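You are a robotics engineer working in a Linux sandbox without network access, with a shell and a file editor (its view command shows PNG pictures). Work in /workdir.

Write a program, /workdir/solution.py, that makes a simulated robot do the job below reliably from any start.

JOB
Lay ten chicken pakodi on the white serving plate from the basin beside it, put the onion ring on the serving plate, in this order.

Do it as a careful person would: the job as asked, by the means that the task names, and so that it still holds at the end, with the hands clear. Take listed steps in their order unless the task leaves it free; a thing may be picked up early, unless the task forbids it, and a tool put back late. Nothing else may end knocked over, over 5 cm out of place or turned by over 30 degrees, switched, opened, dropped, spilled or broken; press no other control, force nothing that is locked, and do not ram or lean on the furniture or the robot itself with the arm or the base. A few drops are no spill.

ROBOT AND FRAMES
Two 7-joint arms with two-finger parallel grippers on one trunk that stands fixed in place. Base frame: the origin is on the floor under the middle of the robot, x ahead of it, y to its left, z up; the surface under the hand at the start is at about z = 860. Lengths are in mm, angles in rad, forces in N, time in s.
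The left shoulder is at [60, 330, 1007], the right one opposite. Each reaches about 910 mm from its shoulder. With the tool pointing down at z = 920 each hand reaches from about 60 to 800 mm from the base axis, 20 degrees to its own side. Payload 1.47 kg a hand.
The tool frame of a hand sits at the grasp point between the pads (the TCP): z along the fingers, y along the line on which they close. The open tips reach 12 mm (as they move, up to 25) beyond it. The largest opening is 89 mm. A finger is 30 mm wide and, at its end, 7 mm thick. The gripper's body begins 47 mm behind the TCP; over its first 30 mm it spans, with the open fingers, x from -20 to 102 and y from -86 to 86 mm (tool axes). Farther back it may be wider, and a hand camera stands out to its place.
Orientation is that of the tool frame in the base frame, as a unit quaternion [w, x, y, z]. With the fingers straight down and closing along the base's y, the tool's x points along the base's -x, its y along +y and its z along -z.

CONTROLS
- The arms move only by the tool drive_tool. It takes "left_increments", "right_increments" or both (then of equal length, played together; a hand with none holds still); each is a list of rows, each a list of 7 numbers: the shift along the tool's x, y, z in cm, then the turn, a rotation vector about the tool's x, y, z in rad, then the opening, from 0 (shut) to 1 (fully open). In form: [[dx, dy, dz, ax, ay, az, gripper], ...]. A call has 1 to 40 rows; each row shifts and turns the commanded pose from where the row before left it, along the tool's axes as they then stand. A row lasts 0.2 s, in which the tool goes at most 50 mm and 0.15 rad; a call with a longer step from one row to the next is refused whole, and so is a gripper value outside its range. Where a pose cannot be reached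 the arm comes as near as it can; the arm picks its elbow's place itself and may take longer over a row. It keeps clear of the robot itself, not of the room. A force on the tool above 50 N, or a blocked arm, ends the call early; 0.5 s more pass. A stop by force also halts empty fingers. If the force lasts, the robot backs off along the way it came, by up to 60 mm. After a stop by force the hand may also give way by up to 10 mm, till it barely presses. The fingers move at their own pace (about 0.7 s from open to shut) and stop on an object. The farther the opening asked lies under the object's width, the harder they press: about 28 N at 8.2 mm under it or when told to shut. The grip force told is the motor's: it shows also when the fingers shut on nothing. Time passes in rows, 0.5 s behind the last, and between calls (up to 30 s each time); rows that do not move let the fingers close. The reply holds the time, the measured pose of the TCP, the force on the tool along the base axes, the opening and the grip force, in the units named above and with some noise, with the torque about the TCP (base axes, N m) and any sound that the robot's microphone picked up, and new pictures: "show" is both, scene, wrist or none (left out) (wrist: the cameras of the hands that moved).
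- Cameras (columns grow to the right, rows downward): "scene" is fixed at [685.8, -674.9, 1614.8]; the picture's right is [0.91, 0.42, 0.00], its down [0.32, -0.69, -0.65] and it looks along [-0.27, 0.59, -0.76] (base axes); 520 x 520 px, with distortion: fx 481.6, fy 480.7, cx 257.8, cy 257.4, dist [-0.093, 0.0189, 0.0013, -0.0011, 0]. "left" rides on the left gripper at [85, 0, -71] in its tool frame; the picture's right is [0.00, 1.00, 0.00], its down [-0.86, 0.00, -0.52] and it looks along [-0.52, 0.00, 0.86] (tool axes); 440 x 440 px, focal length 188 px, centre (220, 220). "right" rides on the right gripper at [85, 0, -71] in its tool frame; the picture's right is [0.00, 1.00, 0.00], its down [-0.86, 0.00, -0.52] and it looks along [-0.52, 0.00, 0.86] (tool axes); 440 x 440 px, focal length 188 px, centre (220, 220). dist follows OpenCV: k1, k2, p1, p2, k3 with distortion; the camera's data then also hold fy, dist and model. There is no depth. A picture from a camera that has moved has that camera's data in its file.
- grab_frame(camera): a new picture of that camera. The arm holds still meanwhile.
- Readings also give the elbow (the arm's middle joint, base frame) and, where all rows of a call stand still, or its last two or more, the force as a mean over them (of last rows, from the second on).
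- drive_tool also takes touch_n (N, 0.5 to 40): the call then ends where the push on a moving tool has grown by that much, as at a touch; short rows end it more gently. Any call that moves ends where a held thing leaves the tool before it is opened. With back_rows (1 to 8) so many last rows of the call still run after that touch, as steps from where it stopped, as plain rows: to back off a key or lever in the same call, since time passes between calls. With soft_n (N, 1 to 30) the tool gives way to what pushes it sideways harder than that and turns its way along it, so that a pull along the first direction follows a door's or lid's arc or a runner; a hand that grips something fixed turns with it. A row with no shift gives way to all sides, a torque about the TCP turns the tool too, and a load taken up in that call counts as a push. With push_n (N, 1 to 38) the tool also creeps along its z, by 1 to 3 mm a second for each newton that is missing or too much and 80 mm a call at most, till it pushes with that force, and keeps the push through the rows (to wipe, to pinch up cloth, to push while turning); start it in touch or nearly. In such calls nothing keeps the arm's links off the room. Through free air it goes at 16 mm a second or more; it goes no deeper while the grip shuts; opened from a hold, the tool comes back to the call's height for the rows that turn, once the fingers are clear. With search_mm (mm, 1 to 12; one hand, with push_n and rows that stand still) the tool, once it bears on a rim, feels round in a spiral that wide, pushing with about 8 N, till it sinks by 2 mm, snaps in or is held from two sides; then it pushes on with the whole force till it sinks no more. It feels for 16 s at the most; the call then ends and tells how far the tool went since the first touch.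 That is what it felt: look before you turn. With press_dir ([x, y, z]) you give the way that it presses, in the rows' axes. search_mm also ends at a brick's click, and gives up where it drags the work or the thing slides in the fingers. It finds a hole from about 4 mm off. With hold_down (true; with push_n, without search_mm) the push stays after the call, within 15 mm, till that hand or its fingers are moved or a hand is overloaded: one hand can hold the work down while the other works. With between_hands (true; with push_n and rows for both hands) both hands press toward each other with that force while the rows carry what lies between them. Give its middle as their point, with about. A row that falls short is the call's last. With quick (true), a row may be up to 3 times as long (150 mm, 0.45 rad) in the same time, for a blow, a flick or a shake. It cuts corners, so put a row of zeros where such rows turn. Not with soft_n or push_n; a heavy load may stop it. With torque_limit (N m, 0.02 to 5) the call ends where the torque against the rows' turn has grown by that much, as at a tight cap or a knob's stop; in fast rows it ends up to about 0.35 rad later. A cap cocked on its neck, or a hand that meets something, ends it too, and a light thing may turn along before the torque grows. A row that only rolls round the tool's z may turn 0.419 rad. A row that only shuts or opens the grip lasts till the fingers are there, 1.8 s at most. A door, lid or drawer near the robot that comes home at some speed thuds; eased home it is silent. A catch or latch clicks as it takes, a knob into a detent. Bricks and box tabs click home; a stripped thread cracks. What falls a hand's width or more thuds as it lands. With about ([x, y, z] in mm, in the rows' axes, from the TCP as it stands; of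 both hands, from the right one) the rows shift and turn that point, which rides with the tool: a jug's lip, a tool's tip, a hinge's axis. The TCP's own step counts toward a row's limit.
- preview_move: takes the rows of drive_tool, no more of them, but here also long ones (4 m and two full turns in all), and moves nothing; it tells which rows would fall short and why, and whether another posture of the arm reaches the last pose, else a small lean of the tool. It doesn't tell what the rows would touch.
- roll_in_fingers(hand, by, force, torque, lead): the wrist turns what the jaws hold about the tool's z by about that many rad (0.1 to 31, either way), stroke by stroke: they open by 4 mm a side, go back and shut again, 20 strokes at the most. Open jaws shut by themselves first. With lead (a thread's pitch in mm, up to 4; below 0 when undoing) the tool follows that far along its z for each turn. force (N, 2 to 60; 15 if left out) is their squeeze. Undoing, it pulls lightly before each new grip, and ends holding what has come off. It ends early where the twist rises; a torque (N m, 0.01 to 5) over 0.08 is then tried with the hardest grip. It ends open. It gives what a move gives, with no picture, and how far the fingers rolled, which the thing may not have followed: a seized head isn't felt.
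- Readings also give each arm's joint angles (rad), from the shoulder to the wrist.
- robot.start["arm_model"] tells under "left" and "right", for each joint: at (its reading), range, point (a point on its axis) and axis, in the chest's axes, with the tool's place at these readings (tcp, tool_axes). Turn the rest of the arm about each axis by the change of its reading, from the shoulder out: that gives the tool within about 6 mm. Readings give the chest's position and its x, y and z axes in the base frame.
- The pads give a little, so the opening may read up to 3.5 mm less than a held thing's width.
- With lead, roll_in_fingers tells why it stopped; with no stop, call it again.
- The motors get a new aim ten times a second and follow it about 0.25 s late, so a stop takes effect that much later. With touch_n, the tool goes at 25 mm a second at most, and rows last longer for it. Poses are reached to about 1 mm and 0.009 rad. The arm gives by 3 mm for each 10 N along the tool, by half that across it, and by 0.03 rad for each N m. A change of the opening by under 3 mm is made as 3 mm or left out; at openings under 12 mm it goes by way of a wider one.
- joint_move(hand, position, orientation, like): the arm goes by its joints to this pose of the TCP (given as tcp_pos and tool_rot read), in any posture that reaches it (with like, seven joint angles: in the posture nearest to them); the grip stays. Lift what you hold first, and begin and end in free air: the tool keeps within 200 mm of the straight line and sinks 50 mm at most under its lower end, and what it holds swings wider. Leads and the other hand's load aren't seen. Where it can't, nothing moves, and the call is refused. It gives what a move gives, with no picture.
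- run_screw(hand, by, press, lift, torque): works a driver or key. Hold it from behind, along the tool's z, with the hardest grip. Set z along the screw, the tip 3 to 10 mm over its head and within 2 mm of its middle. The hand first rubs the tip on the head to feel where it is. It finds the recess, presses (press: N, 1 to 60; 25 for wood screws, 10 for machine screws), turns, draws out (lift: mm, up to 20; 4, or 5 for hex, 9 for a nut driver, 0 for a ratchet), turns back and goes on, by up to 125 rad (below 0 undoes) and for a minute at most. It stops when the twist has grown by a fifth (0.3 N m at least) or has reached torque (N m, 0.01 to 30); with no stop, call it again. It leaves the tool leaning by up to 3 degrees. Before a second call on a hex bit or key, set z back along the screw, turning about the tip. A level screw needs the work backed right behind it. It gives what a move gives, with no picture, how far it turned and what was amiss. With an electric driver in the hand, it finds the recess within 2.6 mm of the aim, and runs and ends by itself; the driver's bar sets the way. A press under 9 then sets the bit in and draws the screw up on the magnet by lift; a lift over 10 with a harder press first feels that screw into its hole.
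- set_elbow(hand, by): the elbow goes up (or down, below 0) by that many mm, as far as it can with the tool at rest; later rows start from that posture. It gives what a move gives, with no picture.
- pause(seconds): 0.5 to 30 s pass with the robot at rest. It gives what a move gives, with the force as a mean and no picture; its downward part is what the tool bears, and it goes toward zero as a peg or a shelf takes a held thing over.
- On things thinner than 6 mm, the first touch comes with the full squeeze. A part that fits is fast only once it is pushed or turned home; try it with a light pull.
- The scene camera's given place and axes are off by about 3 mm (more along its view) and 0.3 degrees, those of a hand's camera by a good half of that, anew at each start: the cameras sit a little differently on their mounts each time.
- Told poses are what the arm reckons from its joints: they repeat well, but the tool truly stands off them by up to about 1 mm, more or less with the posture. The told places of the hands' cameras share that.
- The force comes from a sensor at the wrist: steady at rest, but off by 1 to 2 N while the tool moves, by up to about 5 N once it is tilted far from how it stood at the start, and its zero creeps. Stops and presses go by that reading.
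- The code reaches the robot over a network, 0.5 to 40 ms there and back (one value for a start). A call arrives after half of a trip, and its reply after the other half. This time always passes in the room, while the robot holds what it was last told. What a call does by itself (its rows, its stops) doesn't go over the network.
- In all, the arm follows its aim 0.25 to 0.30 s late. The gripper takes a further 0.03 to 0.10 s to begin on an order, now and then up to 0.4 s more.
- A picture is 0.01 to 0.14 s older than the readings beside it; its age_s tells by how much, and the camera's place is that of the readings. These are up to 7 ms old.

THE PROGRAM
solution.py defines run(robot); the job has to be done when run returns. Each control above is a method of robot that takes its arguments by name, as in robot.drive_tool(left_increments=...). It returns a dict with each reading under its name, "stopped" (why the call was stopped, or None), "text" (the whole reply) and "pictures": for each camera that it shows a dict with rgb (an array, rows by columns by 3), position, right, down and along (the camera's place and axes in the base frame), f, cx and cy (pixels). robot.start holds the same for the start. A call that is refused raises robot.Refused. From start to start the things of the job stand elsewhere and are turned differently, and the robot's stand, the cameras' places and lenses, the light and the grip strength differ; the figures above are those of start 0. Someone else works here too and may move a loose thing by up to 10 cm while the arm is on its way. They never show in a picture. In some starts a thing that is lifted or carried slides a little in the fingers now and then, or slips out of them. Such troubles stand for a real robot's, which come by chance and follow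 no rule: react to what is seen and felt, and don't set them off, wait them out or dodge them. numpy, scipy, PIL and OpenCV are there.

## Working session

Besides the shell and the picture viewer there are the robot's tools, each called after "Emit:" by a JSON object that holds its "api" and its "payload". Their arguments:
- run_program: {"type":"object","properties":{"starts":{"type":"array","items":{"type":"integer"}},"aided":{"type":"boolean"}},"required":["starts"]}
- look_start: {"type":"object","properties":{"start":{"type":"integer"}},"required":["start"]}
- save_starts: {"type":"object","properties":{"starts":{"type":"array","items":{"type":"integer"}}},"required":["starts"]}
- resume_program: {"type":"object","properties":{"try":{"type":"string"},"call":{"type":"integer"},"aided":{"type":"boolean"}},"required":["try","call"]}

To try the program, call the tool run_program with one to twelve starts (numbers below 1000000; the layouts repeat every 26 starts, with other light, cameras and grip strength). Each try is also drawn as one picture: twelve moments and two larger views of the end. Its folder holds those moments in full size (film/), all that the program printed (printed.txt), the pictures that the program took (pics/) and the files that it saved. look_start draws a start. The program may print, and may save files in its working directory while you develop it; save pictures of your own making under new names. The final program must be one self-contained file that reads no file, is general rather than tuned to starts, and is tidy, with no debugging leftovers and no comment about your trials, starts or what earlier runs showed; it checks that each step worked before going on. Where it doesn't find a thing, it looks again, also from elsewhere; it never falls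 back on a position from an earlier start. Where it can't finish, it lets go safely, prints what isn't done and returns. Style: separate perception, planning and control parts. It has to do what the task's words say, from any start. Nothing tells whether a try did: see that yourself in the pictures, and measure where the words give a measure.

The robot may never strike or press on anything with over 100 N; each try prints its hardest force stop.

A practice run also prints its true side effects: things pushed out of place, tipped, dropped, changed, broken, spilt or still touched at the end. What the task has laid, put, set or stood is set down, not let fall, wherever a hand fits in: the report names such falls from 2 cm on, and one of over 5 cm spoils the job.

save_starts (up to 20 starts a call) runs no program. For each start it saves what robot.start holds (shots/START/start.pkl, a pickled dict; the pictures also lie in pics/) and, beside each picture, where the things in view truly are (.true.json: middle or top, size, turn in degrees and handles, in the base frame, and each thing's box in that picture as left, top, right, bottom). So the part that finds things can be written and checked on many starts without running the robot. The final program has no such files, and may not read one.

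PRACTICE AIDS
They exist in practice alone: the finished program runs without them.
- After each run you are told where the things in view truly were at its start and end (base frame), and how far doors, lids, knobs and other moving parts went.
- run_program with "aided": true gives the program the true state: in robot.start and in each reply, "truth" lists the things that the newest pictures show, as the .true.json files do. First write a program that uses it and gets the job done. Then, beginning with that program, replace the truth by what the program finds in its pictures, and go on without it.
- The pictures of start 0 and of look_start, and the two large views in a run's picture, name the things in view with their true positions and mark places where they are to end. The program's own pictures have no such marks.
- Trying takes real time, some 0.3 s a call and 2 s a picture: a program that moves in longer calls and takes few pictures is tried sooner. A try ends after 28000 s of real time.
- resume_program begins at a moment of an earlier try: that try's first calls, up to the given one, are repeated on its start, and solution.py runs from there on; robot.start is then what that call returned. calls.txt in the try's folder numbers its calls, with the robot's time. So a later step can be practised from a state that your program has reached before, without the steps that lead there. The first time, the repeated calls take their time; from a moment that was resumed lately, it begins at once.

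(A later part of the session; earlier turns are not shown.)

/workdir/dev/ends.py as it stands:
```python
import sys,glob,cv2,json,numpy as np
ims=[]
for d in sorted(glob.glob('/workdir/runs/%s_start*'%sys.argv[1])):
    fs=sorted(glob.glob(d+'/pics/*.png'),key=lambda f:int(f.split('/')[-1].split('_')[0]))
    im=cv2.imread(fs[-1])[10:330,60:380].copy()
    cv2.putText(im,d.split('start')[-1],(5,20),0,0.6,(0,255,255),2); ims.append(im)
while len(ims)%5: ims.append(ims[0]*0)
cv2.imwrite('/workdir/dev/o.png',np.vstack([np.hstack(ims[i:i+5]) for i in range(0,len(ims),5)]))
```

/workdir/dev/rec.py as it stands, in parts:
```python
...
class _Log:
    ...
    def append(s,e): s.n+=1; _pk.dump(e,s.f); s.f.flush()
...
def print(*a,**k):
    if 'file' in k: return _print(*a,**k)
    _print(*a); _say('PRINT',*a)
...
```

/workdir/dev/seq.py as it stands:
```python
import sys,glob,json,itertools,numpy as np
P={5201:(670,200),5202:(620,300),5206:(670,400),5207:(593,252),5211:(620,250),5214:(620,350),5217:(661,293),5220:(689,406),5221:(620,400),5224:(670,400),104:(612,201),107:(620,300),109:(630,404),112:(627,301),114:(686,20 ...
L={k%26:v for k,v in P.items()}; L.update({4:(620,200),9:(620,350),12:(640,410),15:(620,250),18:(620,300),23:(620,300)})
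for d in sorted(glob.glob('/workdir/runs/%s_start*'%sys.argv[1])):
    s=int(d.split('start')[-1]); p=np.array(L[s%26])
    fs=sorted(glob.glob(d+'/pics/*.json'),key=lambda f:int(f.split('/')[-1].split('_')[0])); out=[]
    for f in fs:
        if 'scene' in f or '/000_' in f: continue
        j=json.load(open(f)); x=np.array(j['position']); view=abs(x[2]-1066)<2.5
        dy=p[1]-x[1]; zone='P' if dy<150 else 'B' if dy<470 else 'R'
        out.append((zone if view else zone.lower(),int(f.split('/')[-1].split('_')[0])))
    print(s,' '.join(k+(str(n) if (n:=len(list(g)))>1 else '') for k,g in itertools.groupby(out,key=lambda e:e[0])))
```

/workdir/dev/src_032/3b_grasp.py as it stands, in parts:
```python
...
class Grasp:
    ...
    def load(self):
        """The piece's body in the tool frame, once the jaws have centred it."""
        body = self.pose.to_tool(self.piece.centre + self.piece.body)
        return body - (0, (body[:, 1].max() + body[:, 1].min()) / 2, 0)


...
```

```bash
cd /workdir && ls runs | grep ^032; ls runs/032_start15609 2>/dev/null; cat runs/032_start*/printed.txt | head; python dev/ends.py 032; python dev/seq.py 032 | sed 's/B4 b/b/g; s/p P3/+/g'
```

```text
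032_start15610
032_start15615
032_start15617
032_start15618
032_start15620
032_start15621
032_start15623
032_start15624
032_start15625
15610 b3 P3 b b b b + b b + b b b + b b + b b b + b b + b b b + b b + b b b P4 b + b3 R5 r p4 P4 p
15615 b3 P3 b b b + b + b b + b b b + b + b b b + b b + b + b b + b b + b3 R5 r p4 P4 p
15617 b3 P3 b b b + b + b b + b b + b b b + b + b + b + b + b b + + B4 r2 R2 r R p P8
15618 b3 P3 b b b + b + b + b + b b + b + b b + b + b b + b b + B4 R4 r2 p P8
15620 b3 P3 b b + b + b b b + b b p2 P2 b + b b b + b b + b b + + b + b b + + B4 R5 r p P8
15621 b3 P3 b b + b + b b + b b b + b b + b b + + b + b + b + + + b b + B4 R5 r p P8
15623 b3 P3 b b b + b + b + b b + b + + b + b + + + b b + b b + b + B4 R4 r2 p P8
15624 b3 P3 b b b b + b b + b b b + b b + b + b b + b b b + b b + b b b + b + B4 R4 r R p P8
15625 b3 P3 b b + b + b + b b + b b + b + b + b P3 b b + b b + B4 R4 r R p P8
```

View /workdir/dev/o.png

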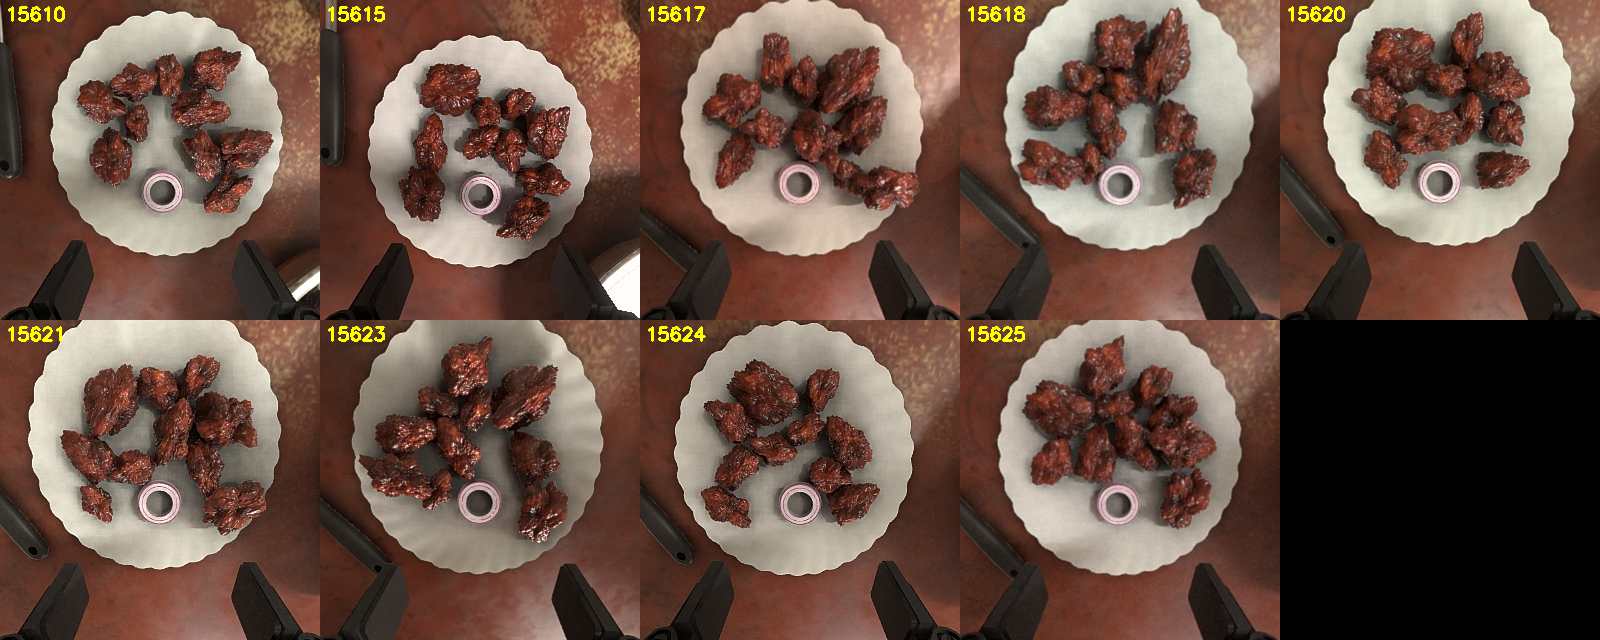

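Emit:
{"api": "run_program", "payload": {"starts": [18209,18200,18201,18202,18203,18205,18206,18211,18213,18219]}}

```text
start 18209: the program ran to its end; ended at 777 s after 492 calls; force stops 0; side effects: none; picture: runs/033_start18209/film.png
truly, at the start (base frame, mm): serving plate middle [620.0, 350.0, 871.0], turned -90.0 degrees; chicken pakodi middle [606.0, 40.0, 877.0], turned 43.0 degrees; chicken pakodi middle [549.0, 121.0, 875.0], turned -157.0 degrees; chicken pakodi middle [498.0, 49.0, 875.0], turned -50.0 degrees; chicken pakodi middle [580.0, 95.0, 876.0], turned 156.0 degrees; chicken pakodi middle [499.0, 115.0, 876.0], turned -117.0 degrees; chicken pakodi middle [551.0, 40.0, 873.0], turned -8.0 degrees; chicken pakodi middle [536.0, 148.0, 885.0], turned -156.0 degrees; chicken pakodi middle [508.0, 15.0, 879.0], turned 1.0 degrees; chicken pakodi middle [584.0, 61.0, 883.0], turned 55.0 degrees; chicken pakodi middle [524.0, 57.0, 875.0], turned 61.0 degrees; chicken pakodi middle [577.0, 7.0, 880.0], turned 21.0 degrees; chicken pakodi middle [602.0, 121.0, 883.0], turned 135.0 degrees; onion ring middle [549.0, -292.0, 887.0], turned -98.0 degrees; pakodi basin middle [549.0, 76.0, 904.0], turned -88.0 degrees; onion slice middle [616.0, -198.0, 882.0], turned -142.0 degrees
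truly, at the end (base frame, mm): serving plate middle [620.0, 354.0, 871.0], turned -90.0 degrees; chicken pakodi middle [675.0, 300.0, 885.0], turned -142.0 degrees; chicken pakodi middle [632.0, 407.0, 876.0], turned -132.0 degrees; chicken pakodi middle [672.0, 330.0, 877.0], turned 46.0 degrees; chicken pakodi middle [633.0, 292.0, 879.0], turned -141.0 degrees; chicken pakodi middle [686.0, 361.0, 881.0], turned -158.0 degrees; chicken pakodi middle [638.0, 334.0, 874.0], turned 8.0 degrees; chicken pakodi middle [579.0, 359.0, 884.0], turned -27.0 degrees; chicken pakodi middle [507.0, 18.0, 879.0], turned 1.0 degrees; chicken pakodi middle [665.0, 401.0, 885.0], turned -119.0 degrees; chicken pakodi middle [645.0, 372.0, 876.0], turned -28.0 degrees; chicken pakodi middle [567.0, 11.0, 877.0], turned 22.0 degrees; chicken pakodi middle [589.0, 396.0, 882.0], turned -163.0 degrees; onion ring middle [583.0, 311.0, 876.0], turned 72.0 degrees; right table drawer middle [428.0, -320.0, 743.0], slid to 0.0 (shut 0.0, open 330.0); onion slice middle [626.0, -283.0, 882.0], turned -10.0 degrees
truly, parts that move: middle table drawer slides from 0 (shut) to 330 (open) mm: 0 at the start, 0 to 0 on the way, 0 at the end; right table drawer slides from 0 (shut) to 330 (open) mm: 0 at the start, 0 to 0 on the way, 0 at the end

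start 18200: the program ran to its end; ended at 867 s after 546 calls; force stops 0; side effects: none; picture: runs/033_start18200/film.png
truly, at the start (base frame, mm): serving plate middle [612.0, 201.0, 871.0], turned -84.0 degrees; chicken pakodi middle [676.0, -124.0, 877.0], turned 43.0 degrees; chicken pakodi middle [619.0, -43.0, 875.0], turned -157.0 degrees; chicken pakodi middle [567.0, -114.0, 875.0], turned -50.0 degrees; chicken pakodi middle [650.0, -68.0, 876.0], turned 155.0 degrees; chicken pakodi middle [569.0, -48.0, 876.0], turned -117.0 degrees; chicken pakodi middle [621.0, -124.0, 873.0], turned -9.0 degrees; chicken pakodi middle [606.0, -16.0, 885.0], turned -156.0 degrees; chicken pakodi middle [578.0, -148.0, 879.0], turned 1.0 degrees; chicken pakodi middle [654.0, -102.0, 883.0], turned 55.0 degrees; chicken pakodi middle [594.0, -107.0, 875.0], turned 61.0 degrees; chicken pakodi middle [647.0, -157.0, 880.0], turned 21.0 degrees; chicken pakodi middle [673.0, -43.0, 883.0], turned 135.0 degrees; onion ring middle [548.0, -423.0, 887.0], turned -93.0 degrees; pakodi basin middle [619.0, -88.0, 904.0], turned -88.0 degrees; middle table drawer middle [428.0, -80.0, 743.0], slid to 0.0 (shut 0.0, open 330.0)
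truly, at the end (base frame, mm): serving plate middle [612.0, 198.0, 871.0], turned -86.0 degrees; chicken pakodi middle [671.0, 162.0, 883.0], turned 133.0 degrees; chicken pakodi middle [636.0, 138.0, 879.0], turned -163.0 degrees; chicken pakodi middle [663.0, 197.0, 877.0], turned -46.0 degrees; chicken pakodi middle [685.0, 225.0, 885.0], turned -99.0 degrees; chicken pakodi middle [625.0, 248.0, 878.0], turned 17.0 degrees; chicken pakodi middle [629.0, 191.0, 874.0], turned -5.0 degrees; chicken pakodi middle [608.0, -7.0, 880.0], turned 166.0 degrees; chicken pakodi middle [596.0, 268.0, 884.0], turned -87.0 degrees; chicken pakodi middle [585.0, 226.0, 879.0], turned -176.0 degrees; chicken pakodi middle [657.0, 230.0, 877.0], turned 60.0 degrees; chicken pakodi middle [634.0, -147.0, 877.0], turned 17.0 degrees; chicken pakodi middle [539.0, 215.0, 889.0], turned 55.0 degrees; onion ring middle [583.0, 169.0, 872.0], turned -41.0 degrees; back burner knob middle [277.0, 645.0, 912.0], turned to 0.0 degrees (shut 0.0, open 150.0); onion slice middle [607.0, -323.0, 882.0], turned -137.0 degrees
truly, parts that move: middle table drawer slides from 0 (shut) to 330 (open) mm: 0 at the start, 0 to 0 on the way, 0 at the end; left table drawer slides from 0 (shut) to 330 (open) mm: 0 at the start, 0 to 0 on the way, 0 at the end; back burner knob turns from 0 (shut) to 150 (open) degrees: 0 at the start, 0 to 0 on the way, 0 at the end

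start 18201: the program ran to its end; ended at 885 s after 570 calls; force stops 0; side effects: none; picture: runs/033_start18201/film.png
truly, at the start (base frame, mm): serving plate middle [670.0, 200.0, 871.0], turned -90.0 degrees; chicken pakodi middle [698.0, -115.0, 877.0], turned 43.0 degrees; chicken pakodi middle [641.0, -34.0, 875.0], turned -157.0 degrees; chicken pakodi middle [590.0, -106.0, 875.0], turned -50.0 degrees; chicken pakodi middle [673.0, -60.0, 876.0], turned 155.0 degrees; chicken pakodi middle [592.0, -40.0, 876.0], turned -117.0 degrees; chicken pakodi middle [643.0, -116.0, 873.0], turned -9.0 degrees; chicken pakodi middle [629.0, -8.0, 885.0], turned -156.0 degrees; chicken pakodi middle [601.0, -140.0, 879.0], turned 1.0 degrees; chicken pakodi middle [676.0, -94.0, 883.0], turned 55.0 degrees; chicken pakodi middle [617.0, -99.0, 875.0], turned 61.0 degrees; chicken pakodi middle [669.0, -149.0, 880.0], turned 21.0 degrees; chicken pakodi middle [695.0, -35.0, 883.0], turned 135.0 degrees; onion ring middle [514.0, -416.0, 887.0], turned -87.0 degrees; onion slice middle [562.0, -310.0, 882.0], turned -131.0 degrees; onion slice middle [586.0, -342.0, 882.0], turned -91.0 degrees
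truly, at the end (base frame, mm): serving plate middle [671.0, 200.0, 871.0], turned -90.0 degrees; chicken pakodi middle [702.0, -118.0, 877.0], turned 49.0 degrees; chicken pakodi middle [653.0, 264.0, 879.0], turned -159.0 degrees; chicken pakodi middle [734.0, 222.0, 880.0], turned -29.0 degrees; chicken pakodi middle [712.0, 154.0, 881.0], turned 171.0 degrees; chicken pakodi middle [701.0, 197.0, 877.0], turned 117.0 degrees; chicken pakodi middle [662.0, 217.0, 874.0], turned -30.0 degrees; chicken pakodi middle [739.0, 189.0, 885.0], turned -150.0 degrees; chicken pakodi middle [696.0, 264.0, 883.0], turned 50.0 degrees; chicken pakodi middle [623.0, 236.0, 880.0], turned -175.0 degrees; chicken pakodi middle [707.0, 243.0, 877.0], turned 65.0 degrees; chicken pakodi middle [664.0, -146.0, 877.0], turned 23.0 degrees; chicken pakodi middle [672.0, 125.0, 890.0], turned -164.0 degrees; onion ring middle [643.0, 179.0, 872.0], turned 3.0 degrees; onion slice middle [562.0, -310.0, 882.0], turned -131.0 degrees; onion slice middle [586.0, -342.0, 882.0], turned -91.0 degrees
truly, parts that move: middle table drawer slides from 0 (shut) to 330 (open) mm: 0 at the start, 0 to 0 on the way, 0 at the end; left table drawer slides from 0 (shut) to 330 (open) mm: 0 at the start, 0 to 0 on the way, 0 at the end

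start 18202: the program ran to its end; ended at 841 s after 554 calls; force stops 0; side effects: none; picture: runs/033_start18202/film.png
truly, at the start (base frame, mm): serving plate middle [620.0, 300.0, 871.0], turned -90.0 degrees; chicken pakodi middle [694.0, -11.0, 877.0], turned 44.0 degrees; chicken pakodi middle [635.0, 68.0, 875.0], turned -155.0 degrees; chicken pakodi middle [585.0, -5.0, 875.0], turned -48.0 degrees; chicken pakodi middle [667.0, 43.0, 876.0], turned 157.0 degrees; chicken pakodi middle [585.0, 61.0, 876.0], turned -116.0 degrees; chicken pakodi middle [639.0, -13.0, 873.0], turned -7.0 degrees; chicken pakodi middle [621.0, 95.0, 885.0], turned -155.0 degrees; chicken pakodi middle [597.0, -38.0, 879.0], turned 2.0 degrees; chicken pakodi middle [671.0, 9.0, 883.0], turned 57.0 degrees; chicken pakodi middle [612.0, 3.0, 875.0], turned 63.0 degrees; chicken pakodi middle [665.0, -45.0, 880.0], turned 22.0 degrees; chicken pakodi middle [688.0, 69.0, 883.0], turned 136.0 degrees; onion ring middle [445.0, -315.0, 887.0], turned -94.0 degrees; onion slice middle [506.0, -217.0, 882.0], turned -138.0 degrees; onion slice middle [526.0, -251.0, 882.0], turned -99.0 degrees
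truly, at the end (base frame, mm): serving plate middle [622.0, 303.0, 871.0], turned -91.0 degrees; chicken pakodi middle [695.0, -12.0, 877.0], turned 47.0 degrees; chicken pakodi middle [613.0, 271.0, 876.0], turned -152.0 degrees; chicken pakodi middle [684.0, 276.0, 880.0], turned -49.0 degrees; chicken pakodi middle [645.0, 367.0, 888.0], turned 167.0 degrees; chicken pakodi middle [677.0, 349.0, 882.0], turned -61.0 degrees; chicken pakodi middle [659.0, 265.0, 873.0], turned -25.0 degrees; chicken pakodi middle [607.0, 91.0, 882.0], turned -166.0 degrees; chicken pakodi middle [683.0, 303.0, 879.0], turned -53.0 degrees; chicken pakodi middle [626.0, 323.0, 879.0], turned 145.0 degrees; chicken pakodi middle [655.0, 297.0, 876.0], turned 88.0 degrees; chicken pakodi middle [633.0, 237.0, 882.0], turned -88.0 degrees; chicken pakodi middle [598.0, 365.0, 887.0], turned 150.0 degrees; onion ring middle [575.0, 288.0, 875.0], turned -50.0 degrees; onion slice middle [521.0, -300.0, 882.0], turned -6.0 degrees; small chopping board middle [523.0, -336.0, 870.0], turned -96.0 degrees
truly, parts that move: middle table drawer slides from 0 (shut) to 330 (open) mm: 0 at the start, 0 to 0 on the way, 0 at the end

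start 18203: the program ran to its end; ended at 771 s after 482 calls; force stops 0; side effects: none; picture: runs/033_start18203/film.png
truly, at the start (base frame, mm): serving plate middle [620.0, 300.0, 871.0], turned -90.0 degrees; chicken pakodi middle [706.0, -13.0, 877.0], turned 39.0 degrees; chicken pakodi middle [655.0, 72.0, 875.0], turned -161.0 degrees; chicken pakodi middle [599.0, 4.0, 875.0], turned -54.0 degrees; chicken pakodi middle [684.0, 44.0, 876.0], turned 152.0 degrees; chicken pakodi middle [605.0, 69.0, 876.0], turned -121.0 degrees; chicken pakodi middle [651.0, -10.0, 873.0], turned -13.0 degrees; chicken pakodi middle [644.0, 99.0, 885.0], turned -160.0 degrees; chicken pakodi middle [607.0, -31.0, 879.0], turned -3.0 degrees; chicken pakodi middle [685.0, 10.0, 883.0], turned 51.0 degrees; chicken pakodi middle [626.0, 9.0, 875.0], turned 57.0 degrees; chicken pakodi middle [675.0, -44.0, 880.0], turned 17.0 degrees; chicken pakodi middle [708.0, 67.0, 883.0], turned 131.0 degrees; onion ring middle [517.0, -366.0, 887.0], turned -73.0 degrees; onion slice middle [539.0, -252.0, 882.0], turned -117.0 degrees; onion slice middle [570.0, -277.0, 882.0], turned -78.0 degrees
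truly, at the end (base frame, mm): serving plate middle [621.0, 296.0, 871.0], turned -91.0 degrees; chicken pakodi middle [609.0, 323.0, 878.0], turned 25.0 degrees; chicken pakodi middle [638.0, 234.0, 879.0], turned -142.0 degrees; chicken pakodi middle [678.0, 340.0, 881.0], turned -3.0 degrees; chicken pakodi middle [585.0, 346.0, 879.0], turned 62.0 degrees; chicken pakodi middle [677.0, 258.0, 881.0], turned 124.0 degrees; chicken pakodi middle [639.0, 306.0, 874.0], turned 112.0 degrees; chicken pakodi middle [622.0, 94.0, 882.0], turned -154.0 degrees; chicken pakodi middle [627.0, 356.0, 879.0], turned -79.0 degrees; chicken pakodi middle [674.0, 308.0, 881.0], turned 130.0 degrees; chicken pakodi middle [650.0, 342.0, 876.0], turned 84.0 degrees; chicken pakodi middle [667.0, -42.0, 877.0], turned 14.0 degrees; chicken pakodi middle [551.0, 310.0, 888.0], turned -116.0 degrees; onion ring middle [596.0, 264.0, 872.0], turned -37.0 degrees; onion slice middle [539.0, -252.0, 882.0], turned -117.0 degrees; onion slice middle [589.0, -289.0, 886.0], turned -5.0 degrees
truly, parts that move: middle table drawer slides from 0 (shut) to 330 (open) mm: 0 at the start, 0 to 0 on the way, 0 at the end; left table drawer slides from 0 (shut) to 330 (open) mm: 0 at the start, 0 to 0 on the way, 0 at the end

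start 18205: the program ran to its end; ended at 767 s after 487 calls; force stops 0; side effects: none; picture: runs/033_start18205/film.png
truly, at the start (base frame, mm): serving plate middle [630.0, 404.0, 871.0], turned -88.0 degrees; chicken pakodi middle [683.0, 86.0, 877.0], turned 42.0 degrees; chicken pakodi middle [628.0, 168.0, 875.0], turned -158.0 degrees; chicken pakodi middle [575.0, 97.0, 875.0], turned -51.0 degrees; chicken pakodi middle [659.0, 142.0, 876.0], turned 155.0 degrees; chicken pakodi middle [578.0, 163.0, 876.0], turned -118.0 degrees; chicken pakodi middle [629.0, 86.0, 873.0], turned -9.0 degrees; chicken pakodi middle [615.0, 195.0, 885.0], turned -157.0 degrees; chicken pakodi middle [586.0, 63.0, 879.0], turned 0.0 degrees; chicken pakodi middle [662.0, 108.0, 883.0], turned 54.0 degrees; chicken pakodi middle [602.0, 104.0, 875.0], turned 60.0 degrees; chicken pakodi middle [654.0, 53.0, 880.0], turned 20.0 degrees; chicken pakodi middle [681.0, 166.0, 883.0], turned 134.0 degrees; onion ring middle [483.0, -247.0, 887.0], turned -95.0 degrees; onion slice middle [545.0, -150.0, 882.0], turned -139.0 degrees; onion slice middle [565.0, -184.0, 882.0], turned -99.0 degrees
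truly, at the end (base frame, mm): serving plate middle [632.0, 404.0, 871.0], turned -88.0 degrees; chicken pakodi middle [647.0, 456.0, 878.0], turned 112.0 degrees; chicken pakodi middle [633.0, 190.0, 875.0], turned -145.0 degrees; chicken pakodi middle [699.0, 377.0, 881.0], turned -74.0 degrees; chicken pakodi middle [659.0, 332.0, 884.0], turned -63.0 degrees; chicken pakodi middle [702.0, 415.0, 882.0], turned -145.0 degrees; chicken pakodi middle [682.0, 450.0, 878.0], turned -83.0 degrees; chicken pakodi middle [604.0, 456.0, 884.0], turned 157.0 degrees; chicken pakodi middle [633.0, 411.0, 878.0], turned -41.0 degrees; chicken pakodi middle [666.0, 369.0, 879.0], turned 174.0 degrees; chicken pakodi middle [664.0, 415.0, 876.0], turned 117.0 degrees; chicken pakodi middle [617.0, 348.0, 879.0], turned 21.0 degrees; chicken pakodi middle [677.0, 173.0, 885.0], turned 110.0 degrees; onion ring middle [597.0, 401.0, 872.0], turned -11.0 degrees; lemon middle [613.0, -394.0, 908.0]; small chopping board middle [561.0, -269.0, 870.0], turned -97.0 degrees
truly, parts that move: middle table drawer slides from 0 (shut) to 330 (open) mm: 0 at the start, 0 to 0 on the way, 0 at the end; left table drawer slides from 0 (shut) to 330 (open) mm: 0 at the start, 0 to 0 on the way, 0 at the end

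start 18206: the program ran to its end; ended at 764 s after 464 calls; force stops 0; side effects: none; picture: runs/033_start18206/film.png
truly, at the start (base frame, mm): serving plate middle [670.0, 400.0, 871.0], turned -90.0 degrees; chicken pakodi middle [680.0, 82.0, 877.0], turned 41.0 degrees; chicken pakodi middle [625.0, 164.0, 875.0], turned -158.0 degrees; chicken pakodi middle [572.0, 94.0, 875.0], turned -51.0 degrees; chicken pakodi middle [656.0, 138.0, 876.0], turned 154.0 degrees; chicken pakodi middle [575.0, 160.0, 876.0], turned -119.0 degrees; chicken pakodi middle [625.0, 83.0, 873.0], turned -10.0 degrees; chicken pakodi middle [613.0, 191.0, 885.0], turned -158.0 degrees; chicken pakodi middle [582.0, 60.0, 879.0], turned -1.0 degrees; chicken pakodi middle [658.0, 103.0, 883.0], turned 54.0 degrees; chicken pakodi middle [599.0, 101.0, 875.0], turned 59.0 degrees; chicken pakodi middle [650.0, 49.0, 880.0], turned 19.0 degrees; chicken pakodi middle [679.0, 162.0, 883.0], turned 133.0 degrees; onion ring middle [602.0, -245.0, 887.0], turned -83.0 degrees; onion slice middle [642.0, -136.0, 882.0], turned -126.0 degrees; pakodi basin middle [624.0, 119.0, 904.0], turned -90.0 degrees
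truly, at the end (base frame, mm): serving plate middle [669.0, 400.0, 871.0], turned -91.0 degrees; chicken pakodi middle [676.0, 361.0, 878.0], turned 149.0 degrees; chicken pakodi middle [666.0, 327.0, 881.0], turned -57.0 degrees; chicken pakodi middle [743.0, 383.0, 883.0], turned -33.0 degrees; chicken pakodi middle [621.0, 456.0, 883.0], turned 57.0 degrees; chicken pakodi middle [730.0, 443.0, 883.0], turned -75.0 degrees; chicken pakodi middle [693.0, 411.0, 874.0], turned -68.0 degrees; chicken pakodi middle [660.0, 441.0, 881.0], turned -94.0 degrees; chicken pakodi middle [696.0, 455.0, 880.0], turned 71.0 degrees; chicken pakodi middle [715.0, 363.0, 883.0], turned 67.0 degrees; chicken pakodi middle [721.0, 402.0, 876.0], turned 56.0 degrees; chicken pakodi middle [648.0, 49.0, 879.0], turned 22.0 degrees; chicken pakodi middle [677.0, 163.0, 882.0], turned 131.0 degrees; onion ring middle [639.0, 388.0, 872.0], turned 50.0 degrees
truly, parts that move: middle table drawer slides from 0 (shut) to 330 (open) mm: 0 at the start, 0 to 0 on the way, 0 at the end

start 18211: the program ran to its end; ended at 810 s after 501 calls; force stops 0; side effects: none; picture: runs/033_start18211/film.png
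truly, at the start (base frame, mm): serving plate middle [620.0, 250.0, 871.0], turned -90.0 degrees; chicken pakodi middle [711.0, -57.0, 877.0], turned 41.0 degrees; chicken pakodi middle [656.0, 26.0, 875.0], turned -158.0 degrees; chicken pakodi middle [603.0, -45.0, 875.0], turned -51.0 degrees; chicken pakodi middle [687.0, -1.0, 876.0], turned 154.0 degrees; chicken pakodi middle [606.0, 21.0, 876.0], turned -119.0 degrees; chicken pakodi middle [656.0, -56.0, 873.0], turned -10.0 degrees; chicken pakodi middle [644.0, 53.0, 885.0], turned -158.0 degrees; chicken pakodi middle [613.0, -79.0, 879.0], turned -1.0 degrees; chicken pakodi middle [690.0, -35.0, 883.0], turned 54.0 degrees; chicken pakodi middle [630.0, -38.0, 875.0], turned 60.0 degrees; chicken pakodi middle [681.0, -90.0, 880.0], turned 19.0 degrees; chicken pakodi middle [710.0, 23.0, 883.0], turned 133.0 degrees; onion ring middle [502.0, -348.0, 887.0], turned -100.0 degrees; onion slice middle [571.0, -255.0, 882.0], turned -143.0 degrees; onion slice middle [588.0, -291.0, 882.0], turned -104.0 degrees
truly, at the end (base frame, mm): serving plate middle [623.0, 243.0, 871.0], turned -91.0 degrees; chicken pakodi middle [595.0, 289.0, 879.0], turned 34.0 degrees; chicken pakodi middle [559.0, 267.0, 879.0], turned -113.0 degrees; chicken pakodi middle [674.0, 292.0, 881.0], turned 17.0 degrees; chicken pakodi middle [645.0, 183.0, 880.0], turned 16.0 degrees; chicken pakodi middle [686.0, 253.0, 880.0], turned 134.0 degrees; chicken pakodi middle [625.0, 307.0, 876.0], turned 105.0 degrees; chicken pakodi middle [628.0, 49.0, 880.0], turned -166.0 degrees; chicken pakodi middle [643.0, 225.0, 879.0], turned -121.0 degrees; chicken pakodi middle [625.0, 258.0, 879.0], turned -97.0 degrees;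 chicken pakodi middle [646.0, 286.0, 876.0], turned 109.0 degrees; chicken pakodi middle [681.0, 211.0, 882.0], turned -49.0 degrees; chicken pakodi middle [718.0, 13.0, 882.0], turned 140.0 degrees; onion ring middle [594.0, 224.0, 872.0], turned -50.0 degrees; onion slice middle [579.0, -340.0, 882.0], turned -11.0 degrees; small chopping board middle [578.0, -376.0, 870.0], turned -102.0 degrees
truly, parts that move: left table drawer slides from 0 (shut) to 330 (open) mm: 0 at the start, 0 to 0 on the way, 0 at the end; middle table drawer slides from 0 (shut) to 330 (open) mm: 0 at the start, 0 to 0 on the way, 0 at the end

start 18213: the program ran to its end; ended at 653 s after 422 calls; force stops 0; side effects: none; picture: runs/033_start18213/film.png
truly, at the start (base frame, mm): serving plate middle [620.0, 350.0, 871.0], turned -90.0 degrees; chicken pakodi middle [705.0, 42.0, 877.0], turned 41.0 degrees; chicken pakodi middle [651.0, 125.0, 875.0], turned -159.0 degrees; chicken pakodi middle [597.0, 55.0, 875.0], turned -52.0 degrees; chicken pakodi middle [682.0, 98.0, 876.0], turned 154.0 degrees; chicken pakodi middle [601.0, 121.0, 876.0], turned -119.0 degrees; chicken pakodi middle [651.0, 43.0, 873.0], turned -11.0 degrees; chicken pakodi middle [639.0, 152.0, 885.0], turned -158.0 degrees; chicken pakodi middle [607.0, 20.0, 879.0], turned -1.0 degrees; chicken pakodi middle [684.0, 64.0, 883.0], turned 53.0 degrees; chicken pakodi middle [624.0, 61.0, 875.0], turned 59.0 degrees; chicken pakodi middle [675.0, 9.0, 880.0], turned 19.0 degrees; chicken pakodi middle [705.0, 122.0, 883.0], turned 133.0 degrees; onion ring middle [522.0, -316.0, 887.0], turned -76.0 degrees; onion slice middle [550.0, -203.0, 882.0], turned -120.0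 degrees; pakodi basin middle [650.0, 80.0, 904.0], turned -90.0 degrees
truly, at the end (base frame, mm): serving plate middle [619.0, 343.0, 871.0], turned -88.0 degrees; chicken pakodi middle [644.0, 303.0, 878.0], turned 147.0 degrees; chicken pakodi middle [608.0, 292.0, 876.0], turned -99.0 degrees; chicken pakodi middle [673.0, 312.0, 878.0], turned 73.0 degrees; chicken pakodi middle [634.0, 400.0, 880.0], turned -156.0 degrees; chicken pakodi middle [692.0, 353.0, 883.0], turned -132.0 degrees; chicken pakodi middle [671.0, 386.0, 877.0], turned -33.0 degrees; chicken pakodi middle [586.0, 114.0, 880.0], turned -142.0 degrees; chicken pakodi middle [644.0, 275.0, 885.0], turned -154.0 degrees; chicken pakodi middle [607.0, 359.0, 879.0], turned 135.0 degrees; chicken pakodi middle [655.0, 344.0, 877.0], turned 82.0 degrees; chicken pakodi middle [671.0, 13.0, 879.0], turned 20.0 degrees; chicken pakodi middle [587.0, 405.0, 887.0], turned 140.0 degrees; onion ring middle [571.0, 342.0, 874.0], turned 11.0 degrees; onion slice middle [550.0, -203.0, 882.0], turned -120.0 degrees; onion slice middle [590.0, -278.0, 882.0], turned 12.0 degrees
truly, parts that move: middle table drawer slides from 0 (shut) to 330 (open) mm: 0 at the start, 0 to 0 on the way, 0 at the end

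start 18219: the program ran to its end; ended at 786 s after 495 calls; force stops 0; side effects: none; picture: runs/033_start18219/film.png
truly, at the start (base frame, mm): serving plate middle [619.0, 392.0, 871.0], turned -92.0 degrees; chicken pakodi middle [655.0, 73.0, 877.0], turned 45.0 degrees; chicken pakodi middle [595.0, 152.0, 875.0], turned -154.0 degrees; chicken pakodi middle [546.0, 78.0, 875.0], turned -47.0 degrees; chicken pakodi middle [627.0, 128.0, 876.0], turned 158.0 degrees; chicken pakodi middle [545.0, 144.0, 876.0], turned -115.0 degrees; chicken pakodi middle [600.0, 71.0, 873.0], turned -6.0 degrees; chicken pakodi middle [581.0, 178.0, 885.0], turned -154.0 degrees; chicken pakodi middle [558.0, 45.0, 879.0], turned 3.0 degrees; chicken pakodi middle [632.0, 94.0, 883.0], turned 58.0 degrees; chicken pakodi middle [573.0, 87.0, 875.0], turned 63.0 degrees; chicken pakodi middle [627.0, 39.0, 880.0], turned 23.0 degrees; chicken pakodi middle [648.0, 153.0, 883.0], turned 137.0 degrees; onion ring middle [487.0, -233.0, 887.0], turned -90.0 degrees; onion slice middle [540.0, -130.0, 882.0], turned -134.0 degrees; onion slice middle [563.0, -163.0, 882.0], turned -94.0 degrees
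truly, at the end (base frame, mm): serving plate middle [619.0, 393.0, 871.0], turned -93.0 degrees; chicken pakodi middle [606.0, 343.0, 879.0], turned 177.0 degrees; chicken pakodi middle [643.0, 323.0, 881.0], turned 148.0 degrees; chicken pakodi middle [688.0, 382.0, 881.0], turned -55.0 degrees; chicken pakodi middle [603.0, 467.0, 883.0], turned 2.0 degrees; chicken pakodi middle [655.0, 362.0, 877.0], turned -134.0 degrees; chicken pakodi middle [623.0, 413.0, 873.0], turned 17.0 degrees; chicken pakodi middle [571.0, 178.0, 881.0], turned -152.0 degrees; chicken pakodi middle [673.0, 418.0, 880.0], turned -35.0 degrees; chicken pakodi middle [646.0, 444.0, 881.0], turned -173.0 degrees; chicken pakodi middle [653.0, 399.0, 876.0], turned 148.0 degrees; chicken pakodi middle [595.0, 438.0, 878.0], turned -24.0 degrees; chicken pakodi middle [647.0, 156.0, 882.0], turned 141.0 degrees; onion ring middle [595.0, 385.0, 872.0], turned 28.0 degrees; small chopping board middle [567.0, -248.0, 870.0], turned -92.0 degrees; lemon middle [629.0, -368.0, 908.0]
truly, parts that move: middle table drawer slides from 0 (shut) to 330 (open) mm: 0 at the start, 0 to 0 on the way, 0 at the end; left table drawer slides from 0 (shut) to 330 (open) mm: 0 at the start, 0 to 0 on the way, 0 at the end
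```

```bash
cd /workdir && cat runs/033_start*/printed.txt | head; python dev/ends.py 033; python dev/seq.py 033 | sed 's/B4 b/b/g; s/p P3/+/g'; cmp solution.py dev/final_032.py && echo same; cat dev/seq.py; head -30 runs/032_start15625/calls.txt
```

```text
18200 b3 P3 b b b b b + b + b b + b b + b b b + b b b + b b b + B9 b + b + b b + b3 R5 r p P8
18201 b3 P3 b b + b b + b b b b + b b b + b b b b b b + b b + b + b b + b b + b b + b3 R5 r p4 P4 p
18202 b3 P3 b b b + b + b + b b b + b b b + b + B9 b b b p P5 b P18 b + b b + b + + B4 R5 r p P8
18203 b3 P3 b b + b + b b b + b b + b + b b + b b b + b b b + b + b b + b3 R5 r p4 P4 p
18205 b3 P3 b b + b b + b + b + + b + b b + b b b + b b + b b b + b b b + B4 R5 r p P8
18206 b3 P3 b b b + b + b b + b b + b + b b b + b b + b b b + b + b + B4 r R3 r R p P8
18209 b3 P3 b b + b b + b b + b b + b + b b b + b b + b + b + + + + + + b b + B4 R4 r R p P8
18211 b3 P3 b b b + b b + b b + b b b + b b + b b + b + b b + B9 b b + b + b3 R5 r p4 P4 p
18213 b3 P3 b b + b b + b + b + b + b b b + b b + b + b b + b + B4 r2 R2 r R p P8
18219 b3 P3 b b + b + b + b b + b b + b + b b b b + + b b + B9 b b b + b + B4 R5 r p P8
same
import sys,glob,json,itertools,numpy as np
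P={5201:(670,200),5202:(620,300),5206:(670,400),5207:(593,252),5211:(620,250),5214:(620,350),5217:(661,293),5220:(689,406),5221:(620,400),5224:(670,400),104:(612,201),107:(620,300),109:(630,404),112:(627,301),114:(686,204),117:(620,350),120:(620,300),123:(619,392),126:(636,330),129:(634,351)}
L={k%26:v for k,v in P.items()}; L.update({4:(620,200),9:(620,350),12:(640,410),15:(620,250),18:(620,300),23:(620,300)})
for d in sorted(glob.glob('/workdir/runs/%s_start*'%sys.argv[1])):
    s=int(d.split('start')[-1]); p=np.array(L[s%26])
    fs=sorted(glob.glob(d+'/pics/*.json'),key=lambda f:int(f.split('/')[-1].split('_')[0])); out=[]
    for f in fs:
        if 'scene' in f or '/000_' in f: continue
        j=json.load(open(f)); x=np.array(j['position']); view=abs(x[2]-1066)<2.5
        dy=p[1]-x[1]; zone='P' if dy<150 else 'B' if dy<470 else 'R'
        out.append((zone if view else zone.lower(),int(f.split('/')[-1].split('_')[0])))
    print(s,' '.join(k+(str(n) if (n:=len(list(g)))>1 else '') for k,g in itertools.groupby(out,key=lambda e:e[0])))
1 5.6 s drive_tool
2 5.7 s grab_frame
3 6.2 s grab_frame
4 6.4 s grab_frame
5 9.4 s drive_tool
6 9.4 s grab_frame
7 14.8 s drive_tool
8 14.9 s grab_frame
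9 18.1 s drive_tool
10 18.2 s grab_frame
11 21.2 s drive_tool
12 21.2 s grab_frame
13 22.2 s drive_tool
14 22.2 s grab_frame
15 23.2 s drive_tool
16 23.3 s grab_frame
17 25.9 s drive_tool
18 26.0 s grab_frame
19 27.6 s drive_tool
20 27.7 s grab_frame
21 28.7 s drive_tool
22 28.7 s grab_frame
23 30.5 s drive_tool
24 30.6 s grab_frame
25 34.2 s drive_tool
26 37.2 s joint_move
27 46.1 s drive_tool
28 46.1 s grab_frame
29 48.6 s drive_tool
30 51.9 s drive_tool
```

View /workdir/dev/o.png

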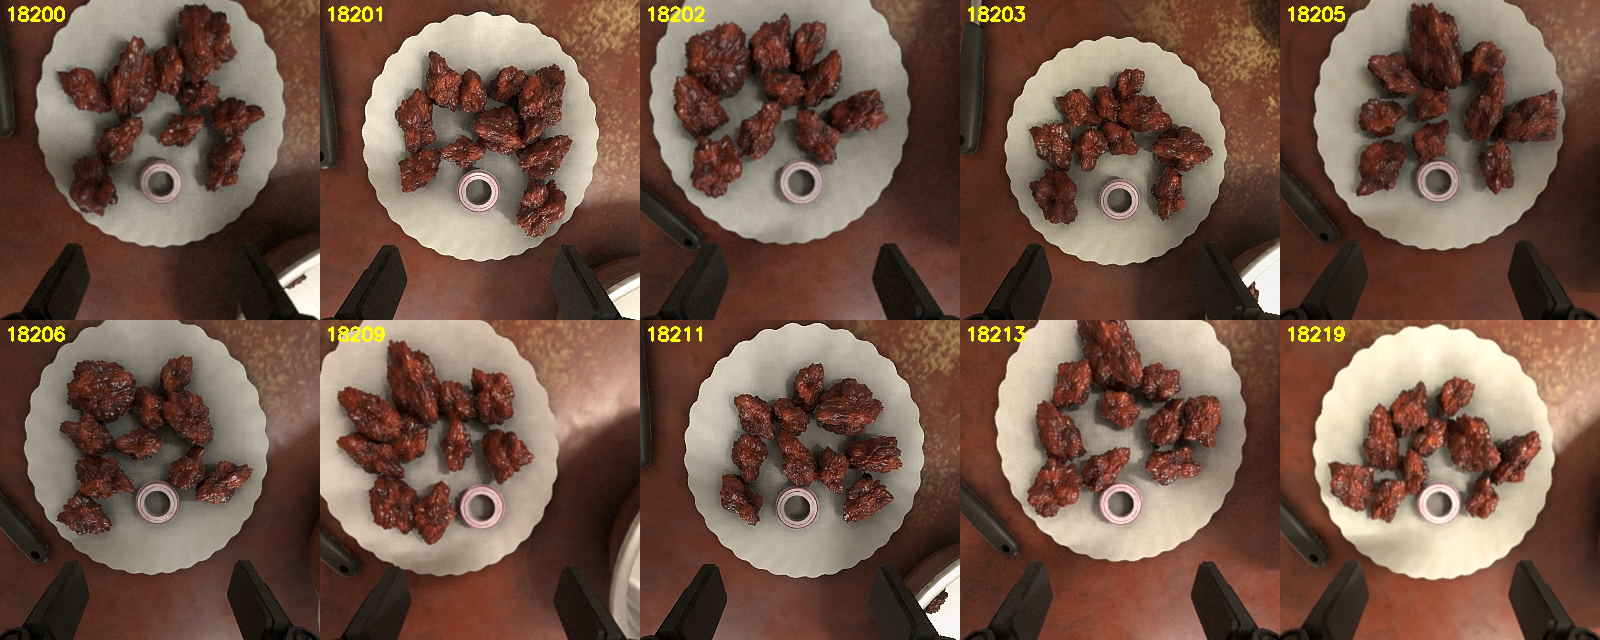

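```bash
cd /workdir && ls runs/033_start18209; cat > dev/t67.py <<'E'
import sys,glob,json,numpy as np,cv2
d='/workdir/runs/'+sys.argv[1]; a,b=int(sys.argv[2]),int(sys.argv[3])
fs=sorted(glob.glob(d+'/pics/*.json'),key=lambda f:int(f.split('/')[-1].split('_')[0]))
for f in fs:
    n=int(f.split('/')[-1].split('_')[0])
    if a<=n<=b:
        j=json.load(open(f)); print(f.split('/')[-1],np.round(j['position']).astype(int),end=' | ')
E
python dev/t67.py 033_start18209 145 215; echo; sed -n 330,425p runs/033_start18209/calls.txt | awk '{printf "%s:%s:%s ",$1,$2,substr($4,1,1)}'
```

```text
calls.txt
film
film.png
pics
printed.txt
solution.py
146_left.json [ 584   58 1067] | 148_left.json [ 575    2 1023] | 155_left.json [ 659  417 1004] | 162_left.json [ 645  353 1067] | 165_left.json [ 623  386 1066] | 167_left.json [ 627  318 1066] | 169_left.json [ 548   76 1067] | 171_left.json [ 545  116 1067] | 173_left.json [ 514   55 1067] | 175_left.json [ 584   58 1067] | 178_left.json [ 482   16 1042] | 185_left.json [ 548   77 1067] | 188_left.json [ 545  117 1067] | 190_left.json [ 514   56 1066] | 192_left.json [ 584   58 1066] | 194_left.json [ 623   67 1023] | 201_left.json [ 723  333 1016] | 207_left.json [ 642  354 1067] | 209_left.json [ 621  387 1066] | 212_left.json [ 624  319 1067] | 214_left.json [ 547   76 1066] | 
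330:567.8:d 331:567.8:g 332:568.8:d 333:568.8:g 334:571.0:d 335:571.0:g 336:571.9:d 337:571.9:g 338:572.8:d 339:572.8:g 340:573.9:d 341:573.9:g 342:577.9:d 343:577.9:g 344:579.5:d 345:582.6:d 346:584.1:d 347:585.6:d 348:589.4:d 349:589.4:g 350:592.2:d 351:592.2:g 352:593.0:d 353:593.0:g 354:593.9:d 355:593.9:g 356:600.0:d 357:600.0:g 358:601.8:d 359:603.3:d 360:607.4:d 361:607.4:g 362:608.3:d 363:608.3:g 364:609.3:d 365:609.3:g 366:613.4:d 367:613.4:g 368:616.1:d 369:616.1:g 370:617.0:d 371:617.0:g 372:617.9:d 373:617.9:g 374:624.1:d 375:624.1:g 376:625.9:d 377:627.5:d 378:631.6:d 379:631.6:g 380:632.4:d 381:632.4:g 382:633.3:d 383:633.3:g 384:637.1:d 385:637.1:g 386:638.9:d 387:640.6:d 388:642.7:d 389:642.7:g 390:643.7:d 391:643.7:g 392:644.6:d 393:644.6:g 394:648.2:d 395:648.2:g 396:650.1:d 397:651.0:d 398:652.5:d 399:654.5:d 400:654.5:g 401:656.0:d 402:656.0:g 403:657.7:d 404:657.7:g 405:660.0:d 406:660.0:g 407:661.6:d 408:661.6:g 409:662.6:d 410:662.6:g 411:664.3:d 412:664.3:g 413:675.0:d 414:675.0:g 415:676.6:d 416:679.8:d 417:682.9:d 418:683.6:d 419:685.2:d 420:686.9:d 421:686.9:g 422:687.8:d 423:687.8:g 424:688.7:d 425:688.7:g 
```

```bash
cd /workdir && python dev/t67.py 033_start18209 335 440; cat > dev/t68.py <<'E'
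import sys,glob,numpy as np,cv2
d='/workdir/runs/'+sys.argv[1]; ims=[]
for n in sys.argv[2:]:
    f=glob.glob(f'{d}/pics/{int(n):03d}_*.png')[0]; im=cv2.imread(f); cv2.putText(im,n,(10,25),0,0.8,(0,255,255),2); ims.append(cv2.resize(im,(400,400)))
while len(ims)%4: ims.append(ims[0]*0)
cv2.imwrite('/workdir/dev/o.png',np.vstack([np.hstack(ims[i:i+4]) for i in range(0,len(ims),4)]))
E
ls runs/033_start18209/pics | grep png | tr '\n' ' ' | cut -c1-50
```

```text
335_left.json [ 691  355 1010] | 341_left.json [ 644  354 1067] | 343_left.json [ 622  387 1066] | 345_left.json [ 625  319 1066] | 347_left.json [ 545   79 1067] | 349_left.json [ 543  120 1067] | 351_left.json [ 512   58 1066] | 353_left.json [ 582   62 1066] | 356_left.json [ 581   57 1021] | 362_left.json [ 683  343 1006] | 368_left.json [ 644  355 1068] | 370_left.json [ 623  389 1066] | 372_left.json [ 626  321 1066] | 374_left.json [ 546   79 1066] | 376_left.json [ 543  119 1067] | 379_left.json [ 512   58 1067] | 381_left.json [ 583   62 1067] | 383_left.json [ 562   52 1023] | 389_left.json [680 352 992] | 391_left.json [ 644  355 1067] | 393_left.json [ 623  388 1065] | 395_left.json [ 626  320 1066] | 397_left.json [ 569  481 1047] | 402_left.json [ 645  356 1066] | 404_left.json [ 623  388 1066] | 406_left.json [ 627  321 1066] | 408_left.json [681 353 994] | 410_left.json [ 645  355 1068] | 412_left.json [ 623  390 1066] | 414_left.json [ 626  319 1066] | 416_left.json [ 556  472 1048] | 420_left.json [ 645  357 1067] | 422_left.json [ 623  389 1066] | 424_left.json [ 626  320 1067] | 427_left.json [666 352 991] | 431_left.json [ 645  357 1066] | 433_left.json [ 624  389 1067] | 435_left.json [ 626  319 1067] | 437_left.json [657 361 990] | 000_left.png 000_right.png 000_scene.png 003_scene
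```

```bash
cd /workdir && python dev/t68.py 033_start18209 383 389 391 397 408 416 427 437; python dev/t67.py 033_start18209 436 460
```

```text
437_left.json [657 361 990] | 442_left.json [ 645  354 1067] | 444_left.json [ 624  388 1067] | 446_left.json [ 626  321 1066] | 448_left.json [ 545   79 1066] | 450_left.json [ 543  119 1066] | 452_left.json [ 512   57 1066] | 454_left.json [ 581   61 1067] | 457_left.json [ 633   49 1039] | 
```

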